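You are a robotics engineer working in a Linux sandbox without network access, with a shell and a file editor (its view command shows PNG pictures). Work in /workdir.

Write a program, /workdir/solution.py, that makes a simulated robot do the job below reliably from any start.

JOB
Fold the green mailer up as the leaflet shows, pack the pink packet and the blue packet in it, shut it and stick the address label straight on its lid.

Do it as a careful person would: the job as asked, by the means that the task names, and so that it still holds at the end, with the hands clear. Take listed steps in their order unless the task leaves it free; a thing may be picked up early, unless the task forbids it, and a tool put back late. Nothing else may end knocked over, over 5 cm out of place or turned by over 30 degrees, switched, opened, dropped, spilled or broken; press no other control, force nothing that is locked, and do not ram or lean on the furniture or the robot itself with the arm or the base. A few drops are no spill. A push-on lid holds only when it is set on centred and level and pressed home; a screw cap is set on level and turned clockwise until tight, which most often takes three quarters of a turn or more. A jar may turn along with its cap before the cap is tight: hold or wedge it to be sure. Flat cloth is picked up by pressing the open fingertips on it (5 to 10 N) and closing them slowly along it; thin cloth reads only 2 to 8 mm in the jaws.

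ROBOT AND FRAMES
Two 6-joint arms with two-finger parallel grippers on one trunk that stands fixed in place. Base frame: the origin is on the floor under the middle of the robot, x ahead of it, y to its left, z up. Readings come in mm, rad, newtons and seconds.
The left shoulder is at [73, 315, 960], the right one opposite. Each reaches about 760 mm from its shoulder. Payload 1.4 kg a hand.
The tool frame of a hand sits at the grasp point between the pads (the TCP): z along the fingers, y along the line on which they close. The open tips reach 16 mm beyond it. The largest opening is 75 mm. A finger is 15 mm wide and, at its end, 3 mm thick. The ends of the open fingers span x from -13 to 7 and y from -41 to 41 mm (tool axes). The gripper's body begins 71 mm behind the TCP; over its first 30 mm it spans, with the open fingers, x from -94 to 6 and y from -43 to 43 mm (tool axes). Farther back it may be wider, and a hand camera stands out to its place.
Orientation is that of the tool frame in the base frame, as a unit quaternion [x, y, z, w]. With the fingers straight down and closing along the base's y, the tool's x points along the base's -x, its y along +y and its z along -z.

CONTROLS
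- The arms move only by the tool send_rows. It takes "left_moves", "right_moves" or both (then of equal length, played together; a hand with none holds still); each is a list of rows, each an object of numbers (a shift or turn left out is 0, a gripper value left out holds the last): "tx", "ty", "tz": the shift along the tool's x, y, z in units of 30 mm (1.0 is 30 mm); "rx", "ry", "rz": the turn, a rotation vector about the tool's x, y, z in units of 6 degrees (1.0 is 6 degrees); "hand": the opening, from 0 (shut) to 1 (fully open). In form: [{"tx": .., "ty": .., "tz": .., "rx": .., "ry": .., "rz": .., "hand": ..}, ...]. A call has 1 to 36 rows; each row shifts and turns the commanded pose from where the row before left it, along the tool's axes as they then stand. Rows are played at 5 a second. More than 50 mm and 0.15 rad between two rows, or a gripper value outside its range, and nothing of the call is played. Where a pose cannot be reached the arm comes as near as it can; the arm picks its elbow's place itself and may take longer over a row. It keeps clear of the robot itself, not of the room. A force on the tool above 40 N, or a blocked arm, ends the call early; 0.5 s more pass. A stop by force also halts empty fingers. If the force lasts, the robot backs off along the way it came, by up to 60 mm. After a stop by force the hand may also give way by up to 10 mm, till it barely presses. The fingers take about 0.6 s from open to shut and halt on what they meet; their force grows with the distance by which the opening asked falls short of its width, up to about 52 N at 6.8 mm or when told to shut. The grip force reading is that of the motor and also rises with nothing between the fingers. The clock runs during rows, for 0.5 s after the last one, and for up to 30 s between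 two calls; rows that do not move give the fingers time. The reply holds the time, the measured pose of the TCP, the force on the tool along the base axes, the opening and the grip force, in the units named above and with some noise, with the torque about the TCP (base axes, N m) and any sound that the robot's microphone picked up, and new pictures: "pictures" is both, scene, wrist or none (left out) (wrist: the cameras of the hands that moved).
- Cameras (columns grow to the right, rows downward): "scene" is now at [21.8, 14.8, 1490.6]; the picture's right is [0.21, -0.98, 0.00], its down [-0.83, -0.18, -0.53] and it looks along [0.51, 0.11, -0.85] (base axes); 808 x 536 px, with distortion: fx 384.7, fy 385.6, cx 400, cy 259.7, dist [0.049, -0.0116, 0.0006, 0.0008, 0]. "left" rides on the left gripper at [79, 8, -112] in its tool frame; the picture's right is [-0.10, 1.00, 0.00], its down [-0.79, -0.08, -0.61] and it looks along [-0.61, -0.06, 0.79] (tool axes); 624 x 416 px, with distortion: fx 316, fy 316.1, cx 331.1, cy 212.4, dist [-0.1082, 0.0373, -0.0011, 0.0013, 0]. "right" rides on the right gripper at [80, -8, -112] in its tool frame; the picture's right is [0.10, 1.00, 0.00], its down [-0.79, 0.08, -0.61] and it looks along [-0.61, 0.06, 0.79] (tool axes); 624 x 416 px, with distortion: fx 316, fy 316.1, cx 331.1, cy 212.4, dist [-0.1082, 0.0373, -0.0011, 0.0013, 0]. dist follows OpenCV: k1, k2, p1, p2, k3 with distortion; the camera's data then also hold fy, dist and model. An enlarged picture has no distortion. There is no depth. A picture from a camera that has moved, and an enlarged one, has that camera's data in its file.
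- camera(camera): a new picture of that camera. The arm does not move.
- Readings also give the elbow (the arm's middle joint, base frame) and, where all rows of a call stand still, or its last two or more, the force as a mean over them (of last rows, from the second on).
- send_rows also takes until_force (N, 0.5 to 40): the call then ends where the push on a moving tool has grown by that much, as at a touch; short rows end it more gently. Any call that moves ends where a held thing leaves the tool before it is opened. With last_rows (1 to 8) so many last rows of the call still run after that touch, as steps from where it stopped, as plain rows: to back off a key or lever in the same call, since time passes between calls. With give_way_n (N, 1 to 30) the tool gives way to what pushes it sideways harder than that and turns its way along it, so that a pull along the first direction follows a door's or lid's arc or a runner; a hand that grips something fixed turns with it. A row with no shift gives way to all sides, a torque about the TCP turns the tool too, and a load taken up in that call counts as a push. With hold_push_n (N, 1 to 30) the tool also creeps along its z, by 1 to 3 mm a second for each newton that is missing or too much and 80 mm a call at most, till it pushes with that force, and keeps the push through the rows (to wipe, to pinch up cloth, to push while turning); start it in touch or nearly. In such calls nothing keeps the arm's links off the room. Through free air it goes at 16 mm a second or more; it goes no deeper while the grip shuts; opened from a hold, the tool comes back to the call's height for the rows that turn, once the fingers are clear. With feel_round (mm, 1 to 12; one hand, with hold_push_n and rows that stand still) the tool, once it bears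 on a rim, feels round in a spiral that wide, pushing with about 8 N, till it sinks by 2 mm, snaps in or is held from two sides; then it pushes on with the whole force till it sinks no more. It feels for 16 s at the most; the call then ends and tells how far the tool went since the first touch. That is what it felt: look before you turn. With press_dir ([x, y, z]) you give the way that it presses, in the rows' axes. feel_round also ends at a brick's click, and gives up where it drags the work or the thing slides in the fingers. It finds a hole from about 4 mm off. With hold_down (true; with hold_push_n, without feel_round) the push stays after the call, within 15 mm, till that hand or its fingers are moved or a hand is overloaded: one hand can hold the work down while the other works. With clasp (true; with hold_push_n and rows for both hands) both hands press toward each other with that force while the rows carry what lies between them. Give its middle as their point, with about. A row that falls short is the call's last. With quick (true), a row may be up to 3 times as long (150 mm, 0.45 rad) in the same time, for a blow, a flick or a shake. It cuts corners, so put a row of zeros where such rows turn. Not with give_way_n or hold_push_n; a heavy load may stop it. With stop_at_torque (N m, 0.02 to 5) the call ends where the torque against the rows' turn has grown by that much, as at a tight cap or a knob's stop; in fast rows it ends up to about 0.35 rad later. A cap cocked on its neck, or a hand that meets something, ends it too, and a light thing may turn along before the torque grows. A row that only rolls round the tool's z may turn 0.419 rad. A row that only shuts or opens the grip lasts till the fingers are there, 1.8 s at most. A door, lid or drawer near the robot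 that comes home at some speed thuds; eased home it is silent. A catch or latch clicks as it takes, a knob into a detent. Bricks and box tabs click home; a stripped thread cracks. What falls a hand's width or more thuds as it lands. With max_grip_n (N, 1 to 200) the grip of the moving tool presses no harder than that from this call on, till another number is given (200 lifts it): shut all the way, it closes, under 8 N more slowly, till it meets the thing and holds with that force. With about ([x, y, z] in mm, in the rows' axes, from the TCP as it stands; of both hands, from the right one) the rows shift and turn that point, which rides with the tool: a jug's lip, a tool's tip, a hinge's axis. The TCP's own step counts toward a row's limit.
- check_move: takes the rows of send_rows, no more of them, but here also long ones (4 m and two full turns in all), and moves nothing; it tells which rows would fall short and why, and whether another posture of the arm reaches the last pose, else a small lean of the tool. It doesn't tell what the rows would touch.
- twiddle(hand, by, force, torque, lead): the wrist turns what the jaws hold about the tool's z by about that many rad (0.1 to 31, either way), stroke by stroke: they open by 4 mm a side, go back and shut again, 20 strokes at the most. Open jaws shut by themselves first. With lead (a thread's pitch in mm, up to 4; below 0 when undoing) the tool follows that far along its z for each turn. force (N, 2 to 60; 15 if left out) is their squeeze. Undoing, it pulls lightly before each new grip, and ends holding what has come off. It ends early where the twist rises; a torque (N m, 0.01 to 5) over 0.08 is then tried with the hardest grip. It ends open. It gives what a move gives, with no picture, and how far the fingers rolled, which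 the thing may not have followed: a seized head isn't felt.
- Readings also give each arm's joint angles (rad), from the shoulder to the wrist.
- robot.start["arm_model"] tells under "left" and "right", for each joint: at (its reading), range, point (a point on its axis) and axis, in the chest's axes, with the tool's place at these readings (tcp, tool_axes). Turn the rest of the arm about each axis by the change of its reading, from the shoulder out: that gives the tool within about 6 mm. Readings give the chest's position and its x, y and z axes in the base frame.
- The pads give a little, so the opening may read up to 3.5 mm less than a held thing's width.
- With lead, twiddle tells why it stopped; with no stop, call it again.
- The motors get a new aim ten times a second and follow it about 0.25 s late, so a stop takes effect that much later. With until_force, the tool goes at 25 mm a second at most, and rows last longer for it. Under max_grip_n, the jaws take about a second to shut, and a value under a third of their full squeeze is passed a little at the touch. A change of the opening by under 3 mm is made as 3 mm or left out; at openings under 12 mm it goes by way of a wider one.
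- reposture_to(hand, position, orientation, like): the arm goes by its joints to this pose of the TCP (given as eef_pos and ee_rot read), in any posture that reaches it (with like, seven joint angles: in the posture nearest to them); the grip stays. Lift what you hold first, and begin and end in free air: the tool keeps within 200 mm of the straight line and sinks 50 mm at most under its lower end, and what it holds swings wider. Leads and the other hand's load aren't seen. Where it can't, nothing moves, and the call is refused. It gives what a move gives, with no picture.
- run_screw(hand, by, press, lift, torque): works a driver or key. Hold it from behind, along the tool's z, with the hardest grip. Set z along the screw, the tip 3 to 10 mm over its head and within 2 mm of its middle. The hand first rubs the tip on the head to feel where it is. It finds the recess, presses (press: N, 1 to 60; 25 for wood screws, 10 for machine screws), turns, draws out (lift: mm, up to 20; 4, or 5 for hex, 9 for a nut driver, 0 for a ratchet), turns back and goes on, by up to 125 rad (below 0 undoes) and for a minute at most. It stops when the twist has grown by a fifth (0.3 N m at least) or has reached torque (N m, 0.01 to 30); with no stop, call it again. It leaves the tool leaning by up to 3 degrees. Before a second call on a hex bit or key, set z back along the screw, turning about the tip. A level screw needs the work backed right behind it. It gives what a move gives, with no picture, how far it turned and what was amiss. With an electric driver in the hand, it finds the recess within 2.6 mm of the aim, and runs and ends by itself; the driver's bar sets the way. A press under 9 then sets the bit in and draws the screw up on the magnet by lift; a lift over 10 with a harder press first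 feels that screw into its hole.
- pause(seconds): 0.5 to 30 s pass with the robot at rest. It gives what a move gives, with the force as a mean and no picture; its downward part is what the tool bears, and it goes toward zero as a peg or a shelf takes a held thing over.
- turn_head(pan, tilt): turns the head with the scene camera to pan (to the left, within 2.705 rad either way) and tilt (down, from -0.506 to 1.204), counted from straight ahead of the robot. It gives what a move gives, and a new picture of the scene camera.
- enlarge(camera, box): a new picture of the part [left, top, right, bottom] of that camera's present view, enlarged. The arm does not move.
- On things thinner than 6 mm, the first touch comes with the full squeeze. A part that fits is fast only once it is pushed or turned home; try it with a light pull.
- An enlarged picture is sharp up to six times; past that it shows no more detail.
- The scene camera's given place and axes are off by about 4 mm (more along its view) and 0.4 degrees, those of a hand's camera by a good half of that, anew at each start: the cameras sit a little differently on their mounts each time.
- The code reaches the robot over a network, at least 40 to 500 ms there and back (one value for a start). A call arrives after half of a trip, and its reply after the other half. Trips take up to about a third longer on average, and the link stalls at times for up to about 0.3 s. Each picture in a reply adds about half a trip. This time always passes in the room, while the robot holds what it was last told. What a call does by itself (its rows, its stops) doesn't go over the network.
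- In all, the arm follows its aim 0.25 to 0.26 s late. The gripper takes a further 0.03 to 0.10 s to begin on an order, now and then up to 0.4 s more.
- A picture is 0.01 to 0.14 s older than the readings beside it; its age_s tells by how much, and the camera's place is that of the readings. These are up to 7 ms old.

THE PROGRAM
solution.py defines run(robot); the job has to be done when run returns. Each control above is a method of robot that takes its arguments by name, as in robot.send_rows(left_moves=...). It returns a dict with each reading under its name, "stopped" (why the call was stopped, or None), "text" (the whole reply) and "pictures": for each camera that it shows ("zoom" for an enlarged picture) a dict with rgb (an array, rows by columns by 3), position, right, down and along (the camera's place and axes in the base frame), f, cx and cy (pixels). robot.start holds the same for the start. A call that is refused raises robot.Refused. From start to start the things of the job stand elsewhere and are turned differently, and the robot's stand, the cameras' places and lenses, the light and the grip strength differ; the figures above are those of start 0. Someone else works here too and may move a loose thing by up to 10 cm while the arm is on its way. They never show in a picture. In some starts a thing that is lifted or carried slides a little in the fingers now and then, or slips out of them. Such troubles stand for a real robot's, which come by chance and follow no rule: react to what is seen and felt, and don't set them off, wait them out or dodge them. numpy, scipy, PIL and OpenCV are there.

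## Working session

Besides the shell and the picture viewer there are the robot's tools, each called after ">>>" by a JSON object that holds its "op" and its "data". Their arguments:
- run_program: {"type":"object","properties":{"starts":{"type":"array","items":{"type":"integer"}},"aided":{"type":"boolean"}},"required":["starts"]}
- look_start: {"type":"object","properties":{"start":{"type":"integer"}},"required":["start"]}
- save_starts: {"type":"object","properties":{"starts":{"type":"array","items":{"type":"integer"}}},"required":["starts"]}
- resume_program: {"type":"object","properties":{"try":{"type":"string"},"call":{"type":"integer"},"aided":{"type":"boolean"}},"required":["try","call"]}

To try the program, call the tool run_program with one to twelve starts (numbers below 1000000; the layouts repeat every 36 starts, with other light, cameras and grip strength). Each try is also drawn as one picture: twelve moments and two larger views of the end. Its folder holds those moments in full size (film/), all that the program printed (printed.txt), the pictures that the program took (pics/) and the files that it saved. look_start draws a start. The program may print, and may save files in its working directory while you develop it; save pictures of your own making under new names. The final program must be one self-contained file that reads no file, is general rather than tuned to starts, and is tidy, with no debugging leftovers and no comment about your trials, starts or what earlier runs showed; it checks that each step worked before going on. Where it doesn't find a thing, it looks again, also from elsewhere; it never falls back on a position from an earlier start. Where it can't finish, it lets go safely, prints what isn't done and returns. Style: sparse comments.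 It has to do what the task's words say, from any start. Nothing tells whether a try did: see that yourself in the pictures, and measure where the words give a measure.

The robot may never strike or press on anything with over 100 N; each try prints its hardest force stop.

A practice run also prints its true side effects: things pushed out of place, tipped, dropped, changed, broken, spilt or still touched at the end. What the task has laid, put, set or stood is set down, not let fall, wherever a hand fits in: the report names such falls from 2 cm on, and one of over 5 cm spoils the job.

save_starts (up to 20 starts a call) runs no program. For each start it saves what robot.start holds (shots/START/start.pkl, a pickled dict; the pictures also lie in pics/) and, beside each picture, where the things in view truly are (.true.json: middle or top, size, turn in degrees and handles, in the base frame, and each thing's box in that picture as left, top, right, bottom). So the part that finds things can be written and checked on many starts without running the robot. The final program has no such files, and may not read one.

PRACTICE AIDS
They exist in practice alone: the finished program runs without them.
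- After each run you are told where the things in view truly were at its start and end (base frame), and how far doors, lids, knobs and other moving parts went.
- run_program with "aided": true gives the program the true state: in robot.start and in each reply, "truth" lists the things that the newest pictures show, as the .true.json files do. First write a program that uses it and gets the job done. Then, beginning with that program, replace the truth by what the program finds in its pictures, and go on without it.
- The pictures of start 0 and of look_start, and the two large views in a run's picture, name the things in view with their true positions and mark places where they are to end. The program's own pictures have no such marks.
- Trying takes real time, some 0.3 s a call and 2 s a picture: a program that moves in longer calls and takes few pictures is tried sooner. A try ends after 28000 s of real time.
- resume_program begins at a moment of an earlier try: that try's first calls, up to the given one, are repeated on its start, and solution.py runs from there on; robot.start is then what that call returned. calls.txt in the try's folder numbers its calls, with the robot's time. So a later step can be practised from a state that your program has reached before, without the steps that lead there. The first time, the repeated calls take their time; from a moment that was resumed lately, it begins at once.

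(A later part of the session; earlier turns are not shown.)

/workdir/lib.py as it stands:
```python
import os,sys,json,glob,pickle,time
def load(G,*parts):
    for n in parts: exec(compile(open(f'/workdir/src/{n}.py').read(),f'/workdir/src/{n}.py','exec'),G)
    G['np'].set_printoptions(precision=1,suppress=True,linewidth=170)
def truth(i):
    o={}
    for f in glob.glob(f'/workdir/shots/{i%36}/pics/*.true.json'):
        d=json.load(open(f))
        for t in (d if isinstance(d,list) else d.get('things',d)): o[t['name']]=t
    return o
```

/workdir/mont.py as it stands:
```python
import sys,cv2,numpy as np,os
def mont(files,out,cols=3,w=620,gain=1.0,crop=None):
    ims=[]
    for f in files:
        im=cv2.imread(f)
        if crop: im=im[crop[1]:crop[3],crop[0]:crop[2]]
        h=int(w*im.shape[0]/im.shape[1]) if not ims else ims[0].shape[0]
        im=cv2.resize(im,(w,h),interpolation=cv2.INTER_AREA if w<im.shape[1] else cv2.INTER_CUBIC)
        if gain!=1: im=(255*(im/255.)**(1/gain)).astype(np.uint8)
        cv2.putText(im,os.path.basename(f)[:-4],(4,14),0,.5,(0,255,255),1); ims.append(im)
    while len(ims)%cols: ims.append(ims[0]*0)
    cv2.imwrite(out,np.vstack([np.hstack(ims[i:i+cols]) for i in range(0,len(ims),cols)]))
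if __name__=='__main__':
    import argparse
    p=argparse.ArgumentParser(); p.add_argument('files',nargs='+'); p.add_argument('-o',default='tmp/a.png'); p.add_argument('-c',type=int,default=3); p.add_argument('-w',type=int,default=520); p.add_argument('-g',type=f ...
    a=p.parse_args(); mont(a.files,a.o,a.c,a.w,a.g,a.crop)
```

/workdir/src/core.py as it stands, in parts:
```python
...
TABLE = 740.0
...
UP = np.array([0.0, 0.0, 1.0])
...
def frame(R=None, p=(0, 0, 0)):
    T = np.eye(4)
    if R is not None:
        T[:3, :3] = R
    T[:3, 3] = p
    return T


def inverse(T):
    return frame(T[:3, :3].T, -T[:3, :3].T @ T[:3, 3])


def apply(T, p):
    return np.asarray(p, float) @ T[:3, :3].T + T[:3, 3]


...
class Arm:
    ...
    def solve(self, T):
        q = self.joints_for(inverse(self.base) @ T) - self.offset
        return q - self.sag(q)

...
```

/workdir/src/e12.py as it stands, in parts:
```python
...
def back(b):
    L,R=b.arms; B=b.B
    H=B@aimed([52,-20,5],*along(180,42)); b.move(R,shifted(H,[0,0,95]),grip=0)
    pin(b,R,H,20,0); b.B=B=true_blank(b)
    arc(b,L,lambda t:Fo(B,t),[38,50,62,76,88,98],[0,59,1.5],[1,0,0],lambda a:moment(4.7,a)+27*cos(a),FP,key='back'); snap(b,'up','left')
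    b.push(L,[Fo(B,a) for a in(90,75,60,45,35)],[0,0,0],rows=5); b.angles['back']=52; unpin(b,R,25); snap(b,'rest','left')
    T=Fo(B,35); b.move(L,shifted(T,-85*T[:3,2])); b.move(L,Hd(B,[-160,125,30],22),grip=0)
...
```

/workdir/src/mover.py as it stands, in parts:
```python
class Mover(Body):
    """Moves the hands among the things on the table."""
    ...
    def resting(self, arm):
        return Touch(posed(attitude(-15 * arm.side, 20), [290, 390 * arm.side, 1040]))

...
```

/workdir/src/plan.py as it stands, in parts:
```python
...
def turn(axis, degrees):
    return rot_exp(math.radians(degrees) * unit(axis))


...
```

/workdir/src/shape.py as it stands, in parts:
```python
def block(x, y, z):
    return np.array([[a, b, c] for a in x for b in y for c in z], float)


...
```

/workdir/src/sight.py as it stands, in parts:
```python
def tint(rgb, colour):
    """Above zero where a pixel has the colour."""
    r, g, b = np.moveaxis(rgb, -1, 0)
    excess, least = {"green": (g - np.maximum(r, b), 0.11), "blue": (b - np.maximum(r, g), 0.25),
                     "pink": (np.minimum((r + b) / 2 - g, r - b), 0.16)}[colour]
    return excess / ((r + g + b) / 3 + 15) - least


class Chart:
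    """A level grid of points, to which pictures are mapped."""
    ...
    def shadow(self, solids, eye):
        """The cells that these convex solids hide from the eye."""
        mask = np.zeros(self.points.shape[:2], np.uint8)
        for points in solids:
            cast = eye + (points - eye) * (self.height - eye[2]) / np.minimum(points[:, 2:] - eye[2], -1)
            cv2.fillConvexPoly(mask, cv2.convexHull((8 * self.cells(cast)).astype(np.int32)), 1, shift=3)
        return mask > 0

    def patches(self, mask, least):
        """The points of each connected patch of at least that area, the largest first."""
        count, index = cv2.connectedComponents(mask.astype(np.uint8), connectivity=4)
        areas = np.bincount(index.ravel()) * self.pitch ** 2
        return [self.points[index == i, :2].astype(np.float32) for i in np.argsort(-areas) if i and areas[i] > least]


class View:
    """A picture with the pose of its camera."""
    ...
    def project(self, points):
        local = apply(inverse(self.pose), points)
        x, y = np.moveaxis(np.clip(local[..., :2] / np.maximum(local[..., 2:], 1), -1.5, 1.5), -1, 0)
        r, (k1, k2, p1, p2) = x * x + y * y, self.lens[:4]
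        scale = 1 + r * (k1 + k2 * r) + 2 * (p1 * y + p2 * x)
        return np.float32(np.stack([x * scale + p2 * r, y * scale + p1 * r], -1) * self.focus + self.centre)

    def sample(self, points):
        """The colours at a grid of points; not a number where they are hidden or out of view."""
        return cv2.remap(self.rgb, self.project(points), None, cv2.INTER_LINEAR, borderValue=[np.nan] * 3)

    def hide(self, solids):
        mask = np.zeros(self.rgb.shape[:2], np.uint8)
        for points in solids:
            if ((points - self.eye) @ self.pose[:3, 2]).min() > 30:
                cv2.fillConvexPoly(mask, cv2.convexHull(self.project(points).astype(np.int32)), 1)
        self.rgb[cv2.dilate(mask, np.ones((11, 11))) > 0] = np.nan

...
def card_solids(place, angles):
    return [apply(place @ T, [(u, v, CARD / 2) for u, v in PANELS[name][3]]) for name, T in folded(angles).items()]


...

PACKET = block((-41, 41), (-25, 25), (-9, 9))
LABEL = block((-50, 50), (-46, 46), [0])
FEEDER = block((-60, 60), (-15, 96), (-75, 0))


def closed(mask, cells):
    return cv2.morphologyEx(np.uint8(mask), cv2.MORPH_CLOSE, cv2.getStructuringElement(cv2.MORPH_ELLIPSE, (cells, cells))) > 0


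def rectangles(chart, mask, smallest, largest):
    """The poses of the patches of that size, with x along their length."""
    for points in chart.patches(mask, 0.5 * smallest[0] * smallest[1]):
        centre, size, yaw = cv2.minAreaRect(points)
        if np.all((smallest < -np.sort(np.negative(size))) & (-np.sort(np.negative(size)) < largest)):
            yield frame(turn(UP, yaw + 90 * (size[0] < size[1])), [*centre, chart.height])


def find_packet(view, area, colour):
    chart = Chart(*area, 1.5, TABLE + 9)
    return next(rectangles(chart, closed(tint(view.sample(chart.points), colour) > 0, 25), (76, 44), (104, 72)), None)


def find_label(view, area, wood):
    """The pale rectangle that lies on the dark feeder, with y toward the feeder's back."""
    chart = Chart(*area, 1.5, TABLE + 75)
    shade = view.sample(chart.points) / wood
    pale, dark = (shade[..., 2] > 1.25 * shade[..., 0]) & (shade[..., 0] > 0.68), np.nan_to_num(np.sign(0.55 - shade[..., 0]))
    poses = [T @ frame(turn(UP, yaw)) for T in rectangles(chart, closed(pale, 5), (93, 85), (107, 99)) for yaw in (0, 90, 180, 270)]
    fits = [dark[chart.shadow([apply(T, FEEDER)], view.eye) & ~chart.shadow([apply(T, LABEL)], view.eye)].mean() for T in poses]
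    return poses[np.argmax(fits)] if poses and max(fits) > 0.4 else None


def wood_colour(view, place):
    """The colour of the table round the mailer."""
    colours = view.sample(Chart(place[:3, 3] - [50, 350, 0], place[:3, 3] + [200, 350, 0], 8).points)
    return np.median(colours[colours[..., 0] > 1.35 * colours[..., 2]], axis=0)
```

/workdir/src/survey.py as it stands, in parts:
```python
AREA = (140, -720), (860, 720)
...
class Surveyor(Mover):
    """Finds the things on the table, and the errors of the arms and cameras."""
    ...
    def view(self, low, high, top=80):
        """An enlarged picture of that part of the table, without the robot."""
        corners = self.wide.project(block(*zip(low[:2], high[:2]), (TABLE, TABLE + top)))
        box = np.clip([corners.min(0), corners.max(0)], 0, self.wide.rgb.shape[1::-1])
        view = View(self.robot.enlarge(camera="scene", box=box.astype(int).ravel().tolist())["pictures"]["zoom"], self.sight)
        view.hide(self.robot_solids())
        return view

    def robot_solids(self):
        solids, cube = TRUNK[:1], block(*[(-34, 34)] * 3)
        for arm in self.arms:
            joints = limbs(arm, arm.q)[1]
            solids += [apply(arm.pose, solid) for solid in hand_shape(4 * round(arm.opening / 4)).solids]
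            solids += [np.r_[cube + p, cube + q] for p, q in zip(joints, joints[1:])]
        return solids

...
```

View /workdir/tmp/a.png

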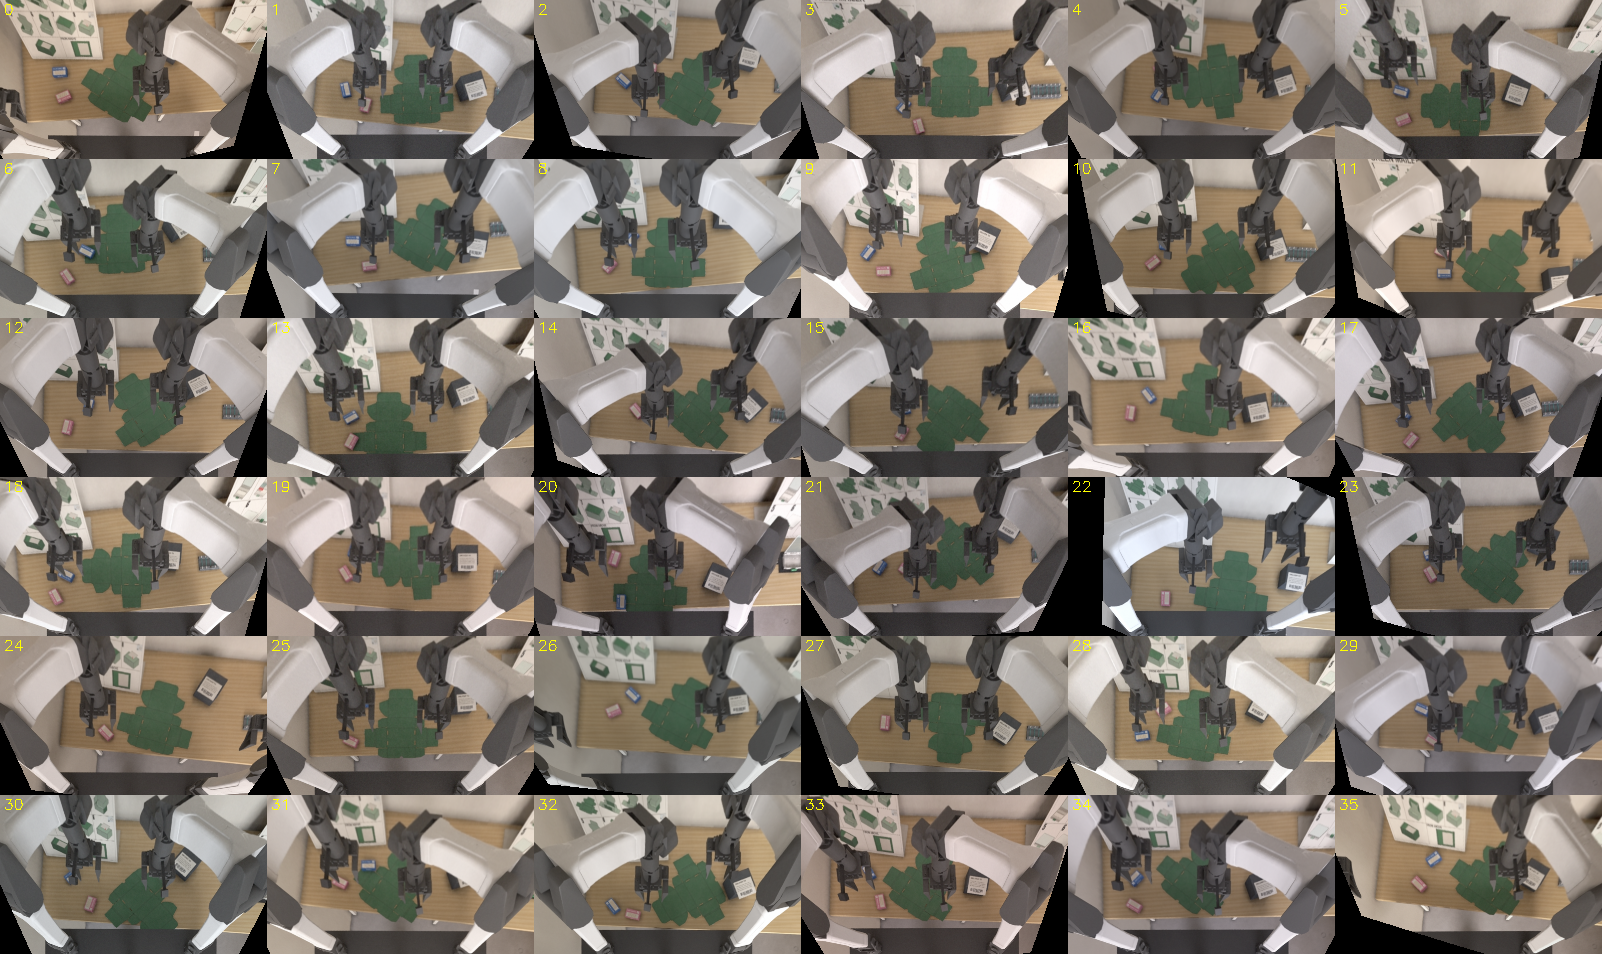

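```bash
cd /workdir
cat runs/074_start25/pics/005_zoom.json; echo; cat runs/074_start25/pics/001_scene.json; echo; grep -n "edge_lift" src/e*.py | cut -c1-220; cat >> lib.py <<'E'
def pic(f):
    import cv2
    d=json.load(open(f[:-4]+'.json')); d['rgb']=cv2.imread(f)[:,:,::-1]; return d
E
for s in 4 5 9 10 11 13 15 20 25 27 31; do cp $(ls runs/074_start$s/pics/*zoom.png | sed -n 2p) tmp/w$s.png; done; python3 mont.py tmp/w{4,5,9,10,11,13,15,20,25,27,31}.png -c 4 -w 440 -g 1
```

```text
{"position": [24.4, -0.0, 1491.8], "right": [0.0007, -1.0, 0.0], "down": [-0.8409, -0.0006, -0.5412], "along": [0.5412, 0.0004, -0.8409], "f": 388.1, "cx": 401.0, "cy": 258.2, "age_s": 0.052}
{"position": [24.4, 0.1, 1491.8], "right": [0.0007, -1.0, 0.0], "down": [-0.8409, -0.0006, -0.5412], "along": [0.5412, 0.0004, -0.8409], "f": 373.3, "cx": 400.0, "cy": 259.7, "fy": 374.1, "dist": [0.049, -0.0116, 0.0006, 0.0008, 0], "model": "radial", "age_s": 0.027}
src/e10.py:3:def edge_lift(b,a,crease,out,length,cam,pitch=0,top=32,H=24,N=14):
src/e10.py:20:    edge_lift(b,L,[-77.3,190,0],[-1,0,0],53.4,[0,-1,0],pitch=22); b.B=true_blank(b)
src/e11.py:4:    edge_lift(b,L,[-98,59,0],[0,1,0],60.5,[-1,0,0],pitch=10,top=50); b.B=true_blank(b)
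src/e12.py:5:    edge_lift(b,R,[45,-59,0],[0,-1,0],63.2,[1,0,0],top=32); b.B=true_blank(b)
src/ex.py:34:def edge_lift(b,a,crease,out,length,cam,pitch=0,top=32,H=24,N=14):
```

View /workdir/tmp/a.png

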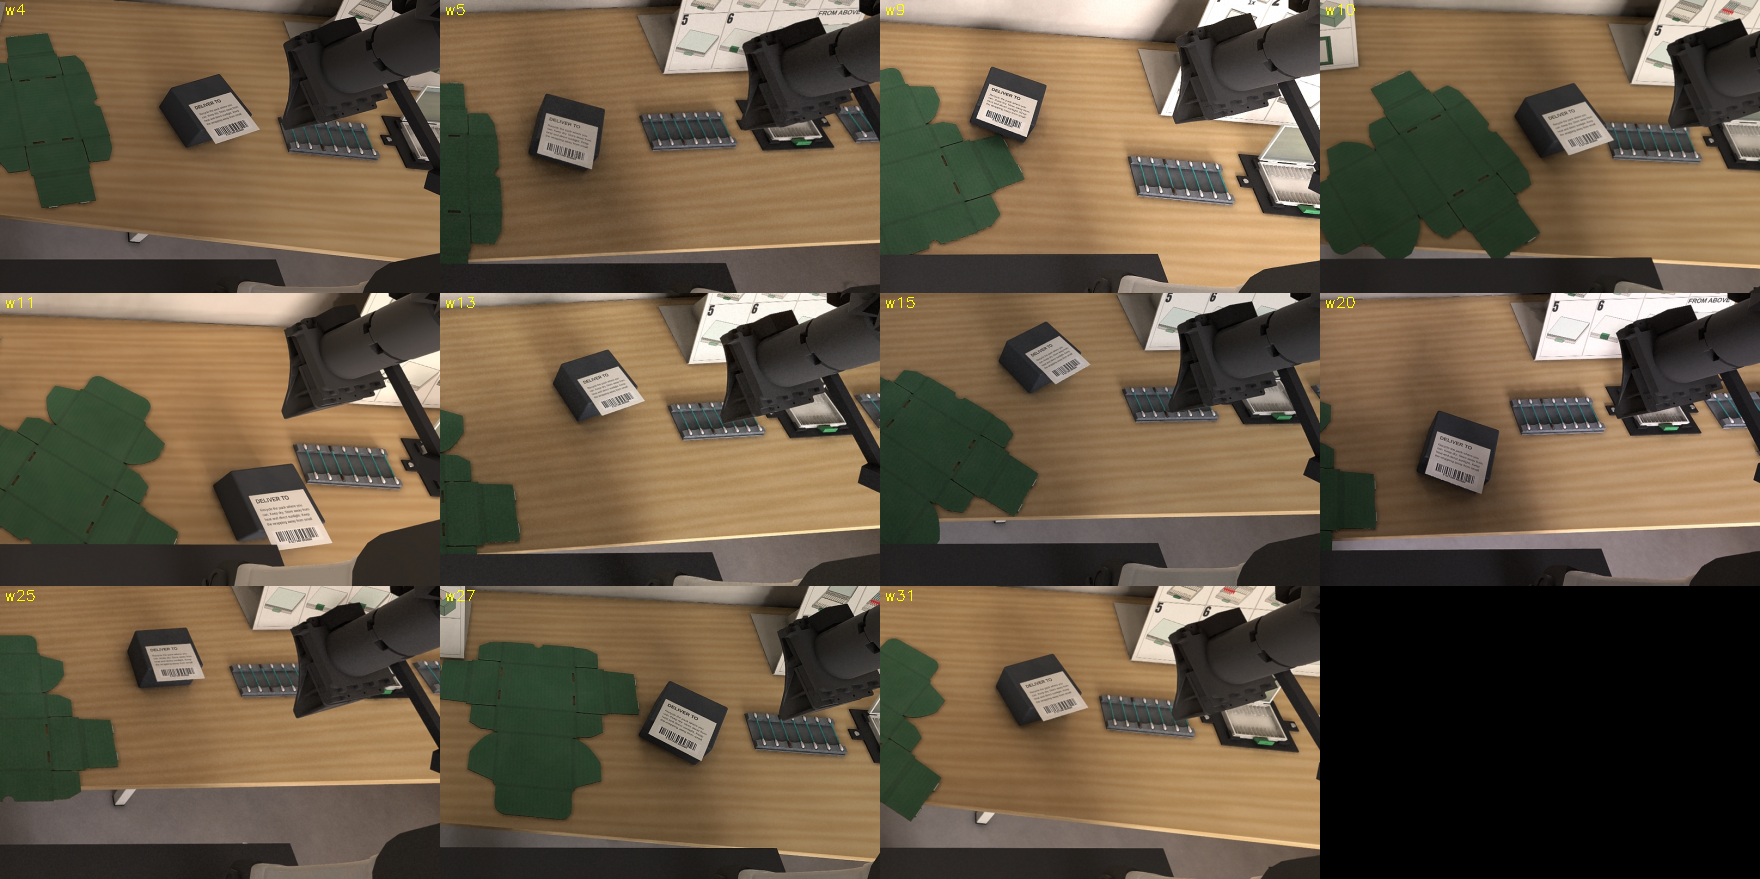

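```bash
cd /workdir && cat > tmp/t2.py <<'E'
import sys; sys.path.insert(0,'/workdir')
from lib import *
load(globals(),'core','blank','shape','plan','sight')
np.set_printoptions(precision=2)
def P(t): return frame(turn(UP,t['yaw']),t['centre'])
for i in (4,5,9,10,11,13,15,20,25,27,31):
    z=sorted(glob.glob(f'/workdir/runs/074_start{i}/pics/*zoom.png')); t=truth(i)
    v=View(pic(z[0]),np.eye(4)); wood=wood_colour(v,P(t['green mailer'])); L=P(t['address label'])
    v=View(pic(z[1]),np.eye(4))
    g=lambda T,a,b,w=0:v.sample(apply(T,Chart(a,b,1,w).points)).reshape(-1,3)
    lab=g(L,(-40,-38),(40,38))/wood; fe=g(L,(-40,58),(40,85))/wood
    print(i,v.rgb.shape,wood.round(),np.percentile(lab,70,axis=0),np.percentile(lab,10,axis=0),np.median(fe,0),end=' ')
    v=View(pic(z[2]),np.eye(4))
    for n in('pink','blue'):
        c=g(P(t[n+' packet']),(-38,-22),(38,22),9); k=tint(c,n); print(n,np.percentile(k,[30,60,90]),end=' ')
    print()
E
python3 tmp/t2.py;for s in 4 5 9 10 11 13 15 20 25 27 31; do cp $(ls runs/074_start$s/pics/*zoom.png | sed -n 3p) tmp/w$s.png; done; python3 mont.py tmp/w{4,5,9,10,11,13,15,20,25,27,31}.png -c 4 -w 440 -g 1
```

```text
4 (539, 808, 3) [113.  86.  58.] [1.55 1.89 2.61] [1.01 1.22 1.72] [0.39 0.5  0.76] pink [-0.15  0.03  0.17] blue [-0.47 -0.05  0.21] 
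5 (539, 808, 3) [96. 74. 50.] [1.66 1.99 2.73] [1.17 1.4  1.92] [0.44 0.55 0.81] pink [-0.16 -0.12  0.16] blue [-0.46 -0.08  0.21] 
9 (539, 808, 3) [144. 110.  76.] [1.6  1.93 2.62] [1.   1.24 1.71] [0.44 0.55 0.81] pink [-0.15  0.    0.17] blue [-0.47 -0.08  0.23] 
10 (539, 808, 3) [111.  86.  57.] [1.69 2.04 2.84] [1.24 1.49 2.07] [0.43 0.54 0.81] pink [-0.16 -0.02  0.15] blue [-0.44 -0.22  0.15] 
11 (539, 808, 3) [120.  89.  59.] [1.9  2.31 3.21] [1.29 1.52 2.13] [0.51 0.65 0.97] pink [-0.16 -0.08  0.12] blue [-0.47 -0.07  0.11] 
13 (539, 808, 3) [105.  81.  54.] [2.01 2.44 3.44] [1.43 1.75 2.48] [0.52 0.67 1.02] pink [-0.17  0.09  0.16] blue [-0.5  -0.21  0.13] 
15 (539, 808, 3) [99. 79. 55.] [1.72 2.07 2.82] [1.22 1.42 1.92] [0.44 0.55 0.81] pink [-0.16  0.02  0.17] blue [-0.42 -0.07  0.21] 
20 (539, 808, 3) [83. 63. 44.] [1.76 2.16 3.03] [1.15 1.39 1.98] [0.46 0.59 0.92] pink [-0.13  0.02  0.19] blue [-0.45 -0.09  0.24] 
25 (539, 808, 3) [116.  87.  58.] [1.55 1.87 2.58] [1.11 1.35 1.86] [0.41 0.52 0.77] pink [-0.16  0.    0.17] blue [-0.47 -0.22  0.15] 
27 (539, 808, 3) [112.  87.  57.] [1.48 1.8  2.5 ] [0.91 1.1  1.54] [0.41 0.52 0.78] pink [-0.17 -0.02  0.15] blue [-0.44 -0.07  0.18] 
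31 (539, 808, 3) [124.  93.  61.] [1.54 1.86 2.56] [1.14 1.37 1.87] [0.43 0.54 0.8 ] pink [-0.16 -0.03  0.17] blue [-0.5  -0.14  0.12] 
```

View /workdir/tmp/a.png

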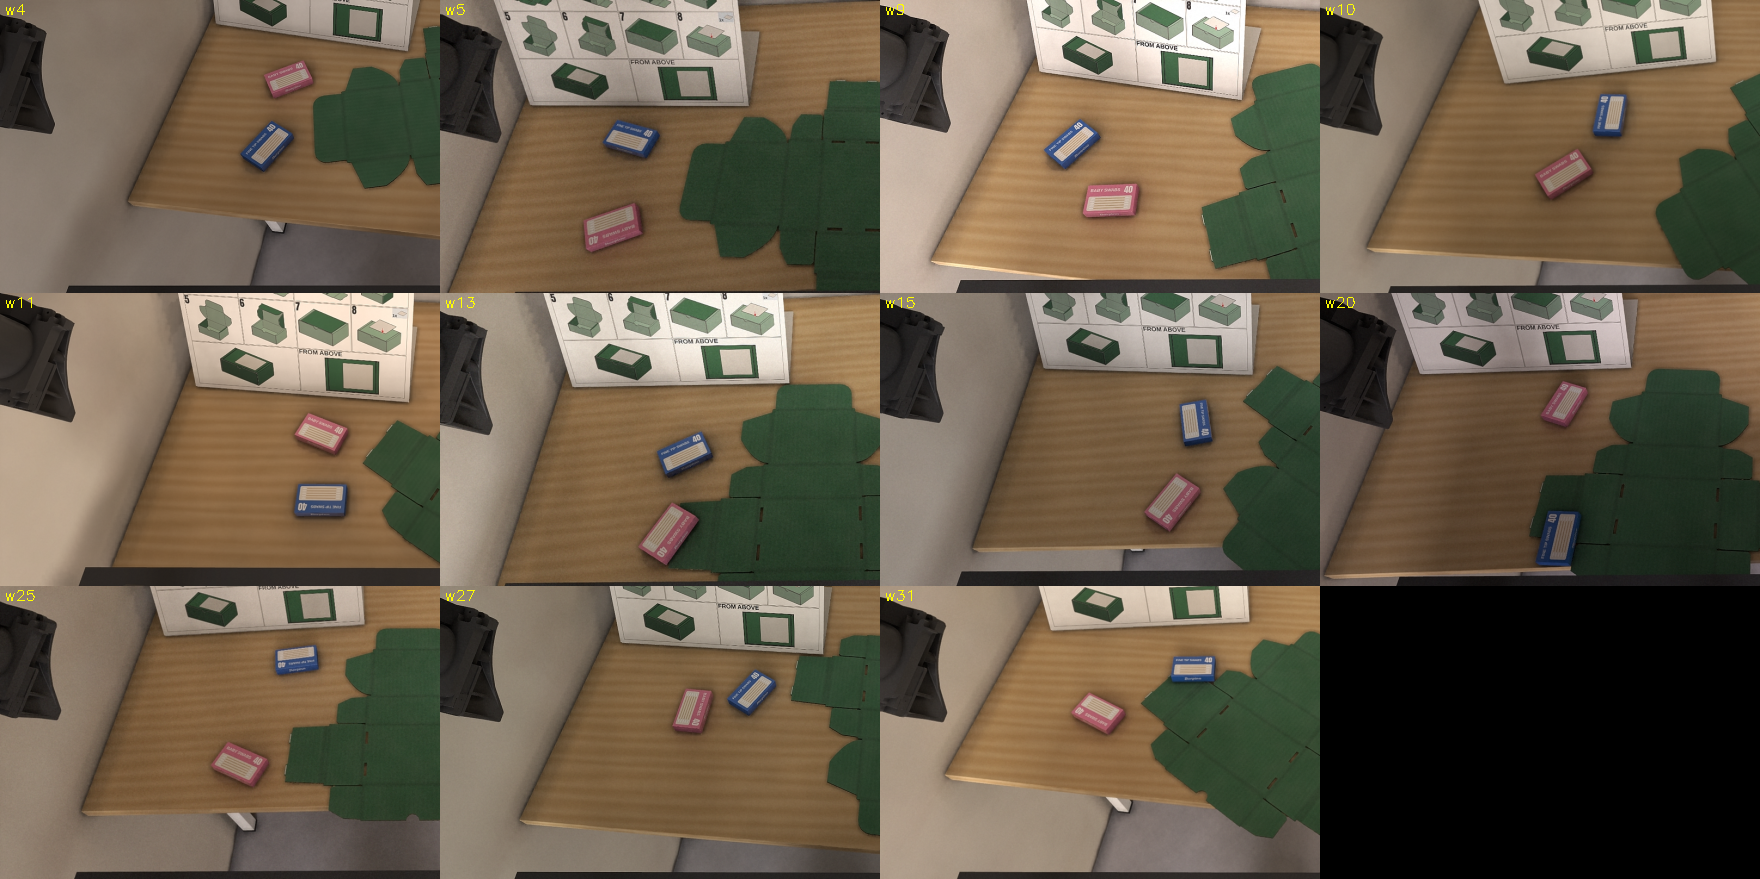

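```bash
cd /workdir && python3 - <<'E'
s=open('src/sight.py').read()
i=s.index('PACKET = block')
s=s[:i]+'''PACKET = block((-41, 41), (-25, 25), (-9, 9))
LABEL = block((-50, 50), (-46, 46), (-1, 0))
FEEDER = block((-60, 60), (-15, 96), (-75, 0))


def reshaped(mask, how, cells):
    return cv2.morphologyEx(np.uint8(mask), how, cv2.getStructuringElement(cv2.MORPH_ELLIPSE, (cells, cells))) > 0


def rectangles(chart, mask, smallest, largest):
    """The poses of the patches of that size, with x along their length."""
    for points in chart.patches(mask, 0.4 * smallest[0] * smallest[1]):
        centre, size, yaw = cv2.minAreaRect(points)
        if all(low < side < high for low, side, high in zip(smallest, sorted(size)[::-1], largest)):
            yield frame(turn(UP, yaw + 90 * (size[0] < size[1])), [*centre, chart.height])


def find_packet(view, area, colour):
    chart = Chart(*area, 1.25, TABLE + 9)
    mask = reshaped(tint(view.sample(chart.points), colour) > 0, cv2.MORPH_CLOSE, 21)
    return next(rectangles(chart, mask, (72, 42), (106, 76)), None)


def find_label(view, area, wood):
    """The pale rectangle that lies on the dark feeder, with y toward the feeder's back."""
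    chart = Chart(*area, 1.25, TABLE + 75)
    red, _, blue = np.moveaxis(view.sample(chart.points) / wood, -1, 0)
    pale = reshaped(reshaped((blue > 1.35 * red) & (red > 0.9), cv2.MORPH_CLOSE, 7), cv2.MORPH_OPEN, 15)
    poses = [T @ frame(turn(UP, yaw)) for T in rectangles(chart, pale, (93, 82), (109, 101)) for yaw in (0, 90, 180, 270)]
    backs = [np.mean(red[chart.shadow([apply(T, block((-50, 50), (55, 88), [0]))], view.eye)] < 0.7) for T in poses]
    return poses[np.argmax(backs)] if poses and max(backs) > 0.6 else None


def wood_colour(view):
    colours = view.sample(Chart((300, -350), (600, 350), 8).points)
    return np.median(colours[colours[..., 0] > 1.5 * colours[..., 2]], axis=0)


def wooden(colours, wood):
    shade = colours / wood
    level = shade.mean(-1, keepdims=True)
    return ((np.abs(shade - level) < 0.09 * level) & (level > 0.4)).all(-1)


def find_table(view, wood):
    """The table's far left corner, with x toward the wall behind, and the table's depth."""
    chart = Chart((0, -900), (1100, 850), 4)
    mask = reshaped(wooden(view.sample(chart.points), wood), cv2.MORPH_OPEN, 5)
    points = np.concatenate(chart.patches(mask, 2500))

    def along_edges(yaw):
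        x, y = (points @ turn(UP, yaw)[:2, :2]).T
        return (x > x.max() - 6).sum() + (y > y.max() - 6).sum()

    R = turn(UP, max(np.arange(-35, 35, 0.5), key=along_edges))
    square = points @ R[:2, :2]
    return frame(R, R @ [*square.max(0), TABLE]), np.ptp(square[:, 0])


def find_others(view, wood, table, depth, known):
    """Solids round whatever else stands on the table. What hides the table's far edge is tall and leans back."""
    chart = Chart((100, -800), (1000, 750), 4)
    colours, (x, y, _) = view.sample(chart.points), np.moveaxis(apply(inverse(table), chart.points), -1, 0)
    explained = wooden(colours, wood) | reshaped(chart.shadow(known, view.eye), cv2.MORPH_DILATE, 9) | np.isnan(colours[..., 0])
    mask = reshaped((15 - depth < x) & (x < -15) & (y < -25) & ~explained, cv2.MORPH_OPEN, 5)
    for points in chart.patches(mask, 900):
        foot = cv2.approxPolyDP(cv2.convexHull(points), 4, True)[:, 0]
        foot = np.c_[foot, np.full(len(foot), TABLE - 50)]
        tall = apply(inverse(table), foot)[:, 0].max() > -60
        yield np.r_[foot, foot + 50 * UP + (table[:3, :3] @ [70, 0, 290] if tall else 35 * UP), foot + 50 * UP]
'''
open('src/sight.py','w').write(s)
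E
cat > tmp/t3.py <<'E'
import sys; sys.path.insert(0,'/workdir')
from lib import *
load(globals(),'core','blank','shape','plan','sight','mover','survey')
def P(t): return frame(turn(UP,t['yaw']),t['centre'])
def Y(T): return math.degrees(math.atan2(T[1,0],T[0,0]))
def D(T,t,m=360): return 'none' if T is None else '%s %.1f'%((T[:3,3]-t['centre'])[:2],(Y(T)-t['yaw']+m/2)%m-m/2)
ims=[]
for i in (4,5,9,10,11,13,15,20,25,27,31):
    d=f'/workdir/runs/074_start{i}'; z=sorted(glob.glob(d+'/pics/*zoom.png')); t=truth(i)
    S=pickle.load(open(d+'/cal.pkl','rb'))[0] if os.path.exists(d+'/cal.pkl') else np.eye(4)
    class R: start=pickle.load(open(f'/workdir/shots/{i}/start.pkl','rb'))
    b=Mover(R); w=View(pic(d+'/pics/001_scene.png'),S); w.hide(Surveyor.robot_solids(b)); wood=wood_colour(w); T0,d0=find_table(w,wood)
    for a in b.arms: a.q=a.solve(b.resting(a).pose); a.opening=0
    v=View(pic(z[0]),S); v.hide(Surveyor.robot_solids(b)); t0=time.time(); T,dep=find_table(v,wood)
    L=find_label(v,AREA,wood); pk=[find_packet(v,AREA,n) for n in('pink','blue')]
    print(i,T0[:2,3],'%.1f %.0f'%(Y(T0),d0),T[:2,3],'%.1f %.0f'%(Y(T),dep),'L',D(L,t['address label']),D(find_label(View(pic(z[1]),S),AREA,wood),t['address label']),*[n+' '+D(p,t[n+' packet'],180)+' '+D(find_packet(View(pic(z[2]),S),AREA,n),t[n+' packet'],180) for n,p in zip(('pink','blue'),pk)])
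    known=card_solids(P(t['green mailer']),{})+[apply(P(t['address label']),np.r_[FEEDER,LABEL])]+[apply(P(t[n+' packet']),PACKET) for n in('pink','blue')]
    oth=list(find_others(v,wood,T,dep,known))
    im=np.nan_to_num(v.rgb)[:,:,::-1].astype(np.uint8).copy()
    for s in oth:
        cv2.polylines(im,[cv2.convexHull(v.project(s[s[:,2]>739]).astype(np.int32))],True,(0,0,255),2)
    cv2.polylines(im,[v.project(apply(T,[[0,-1300,0],[0,0,0],[-dep,0,0],[-dep,-1300,0]])).astype(np.int32)],False,(255,255,0),2)
    cv2.imwrite(f'/workdir/tmp/w{i}.png',im)
E
python3 tmp/t3.py;python3 mont.py tmp/w{4,5,9,10,11,13,15,20,25,27,31}.png -c 3 -w 600 -g 1.2
```

```text
4 [926.9 335.8] -6.5 618 [935.6 397.2] -6.5 621 L [-2.1 -5.4] 0.1 [-2.3 -5.7] 0.0 pink [-2.  -2.6] -0.4 [-1.9 -3.5] -0.4 blue [-1.8 -1.9] -0.0 [-1.8 -2.8] -0.1
5 [776.5 612.1] 3.0 621 [775.9 646.7] 3.0 623 L [ 0.8 -1.6] 0.2 [ 0.4 -2. ] -0.0 pink [-5.4  1.6] 1.3 [-4.4  1.1] 0.3 blue [-1.4  2.5] -1.4 [-2.   2.1] -0.1
9 [835.4 443.2] -7.0 622 [836.8 512.6] -6.0 618 L [7.8 2.3] -0.2 [7.2 2. ] 0.1 pink [4.3 4.5] 0.7 [3.7 3.9] 0.6 blue [4.6 5.6] -0.4 [4.2 4.7] 0.1
10 [848.2 410.7] -2.5 617 [855.2 550.6] -2.5 620 L [4.9 1.7] -0.3 none pink [-0.6  4.6] 1.1 [-0.8  4. ] 1.2 blue [-13.1  17.5] 29.0 [0.1 6.4] 2.0
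11 [782.8 368.6] -4.0 572 [787.8 424.8] -4.0 577 L none [-6.9 -0.1] -0.1 pink [-3.3 -3. ] -0.8 [-3.9 -3.5] -1.0 blue none [-1.8 -1.5] 0.0
13 [1347.9  137.1] -20.5 1204 [876.7 586.6] 4.0 738 L [ 0.4 12.4] 0.6 [ 0.1 12. ] 0.3 pink [-4.  12.6] 2.4 [-3.5 13. ] 1.3 blue none [-4.4 13.6] 0.1
15 [854.9 446.7] 1.0 621 [847.6 524.8] 1.5 623 L [12.9 -0.2] 1.0 [12.7 -0.3] 0.5 pink [ 8.5 -0.7] 0.4 [ 9.  -0.2] 0.4 blue [10.8  0.2] -1.2 [10.3  1.2] 0.4
20 [1095.4  555.6] -5.0 885 [801.4 654.1] 2.5 622 L [ 5.4 -3.2] 0.4 [ 5.1 -3.5] 0.1 pink [ 2.4 -0.8] 0.6 [ 2.5 -1. ] 0.0 blue [ 4.  -0.3] 0.7 [ 2.4 -0.7] 0.5
25 [909.4 494.7] -0.5 625 [892.2 554.8] 1.5 620 L [ 1.9 -4.7] 0.1 [ 1.2 -4.5] 0.3 pink [ 0.  -3.6] -1.0 [-1.  -3.8] -0.4 blue none [-2.4 -3. ] 0.6
27 [872.  375.2] -5.0 618 [882.5 484.8] -5.0 620 L [-6.1 -6.3] 0.3 [-6.4 -6.5] 0.3 pink [-0.6 -3.8] 0.8 [-0.8 -4.6] -0.3 blue [-1.4 -5.3] -0.1 [-1.3 -5.9] -0.1
31 [951.6 475.7] -6.5 615 [954.3 534.4] -6.0 621 L [-3.3 -4.8] 0.4 [-3.7 -5.3] -0.3 pink [ 0.1 -3. ] 1.4 [ 0.6 -3.6] 0.1 blue none [ 0.5 -3.8] -2.0
```

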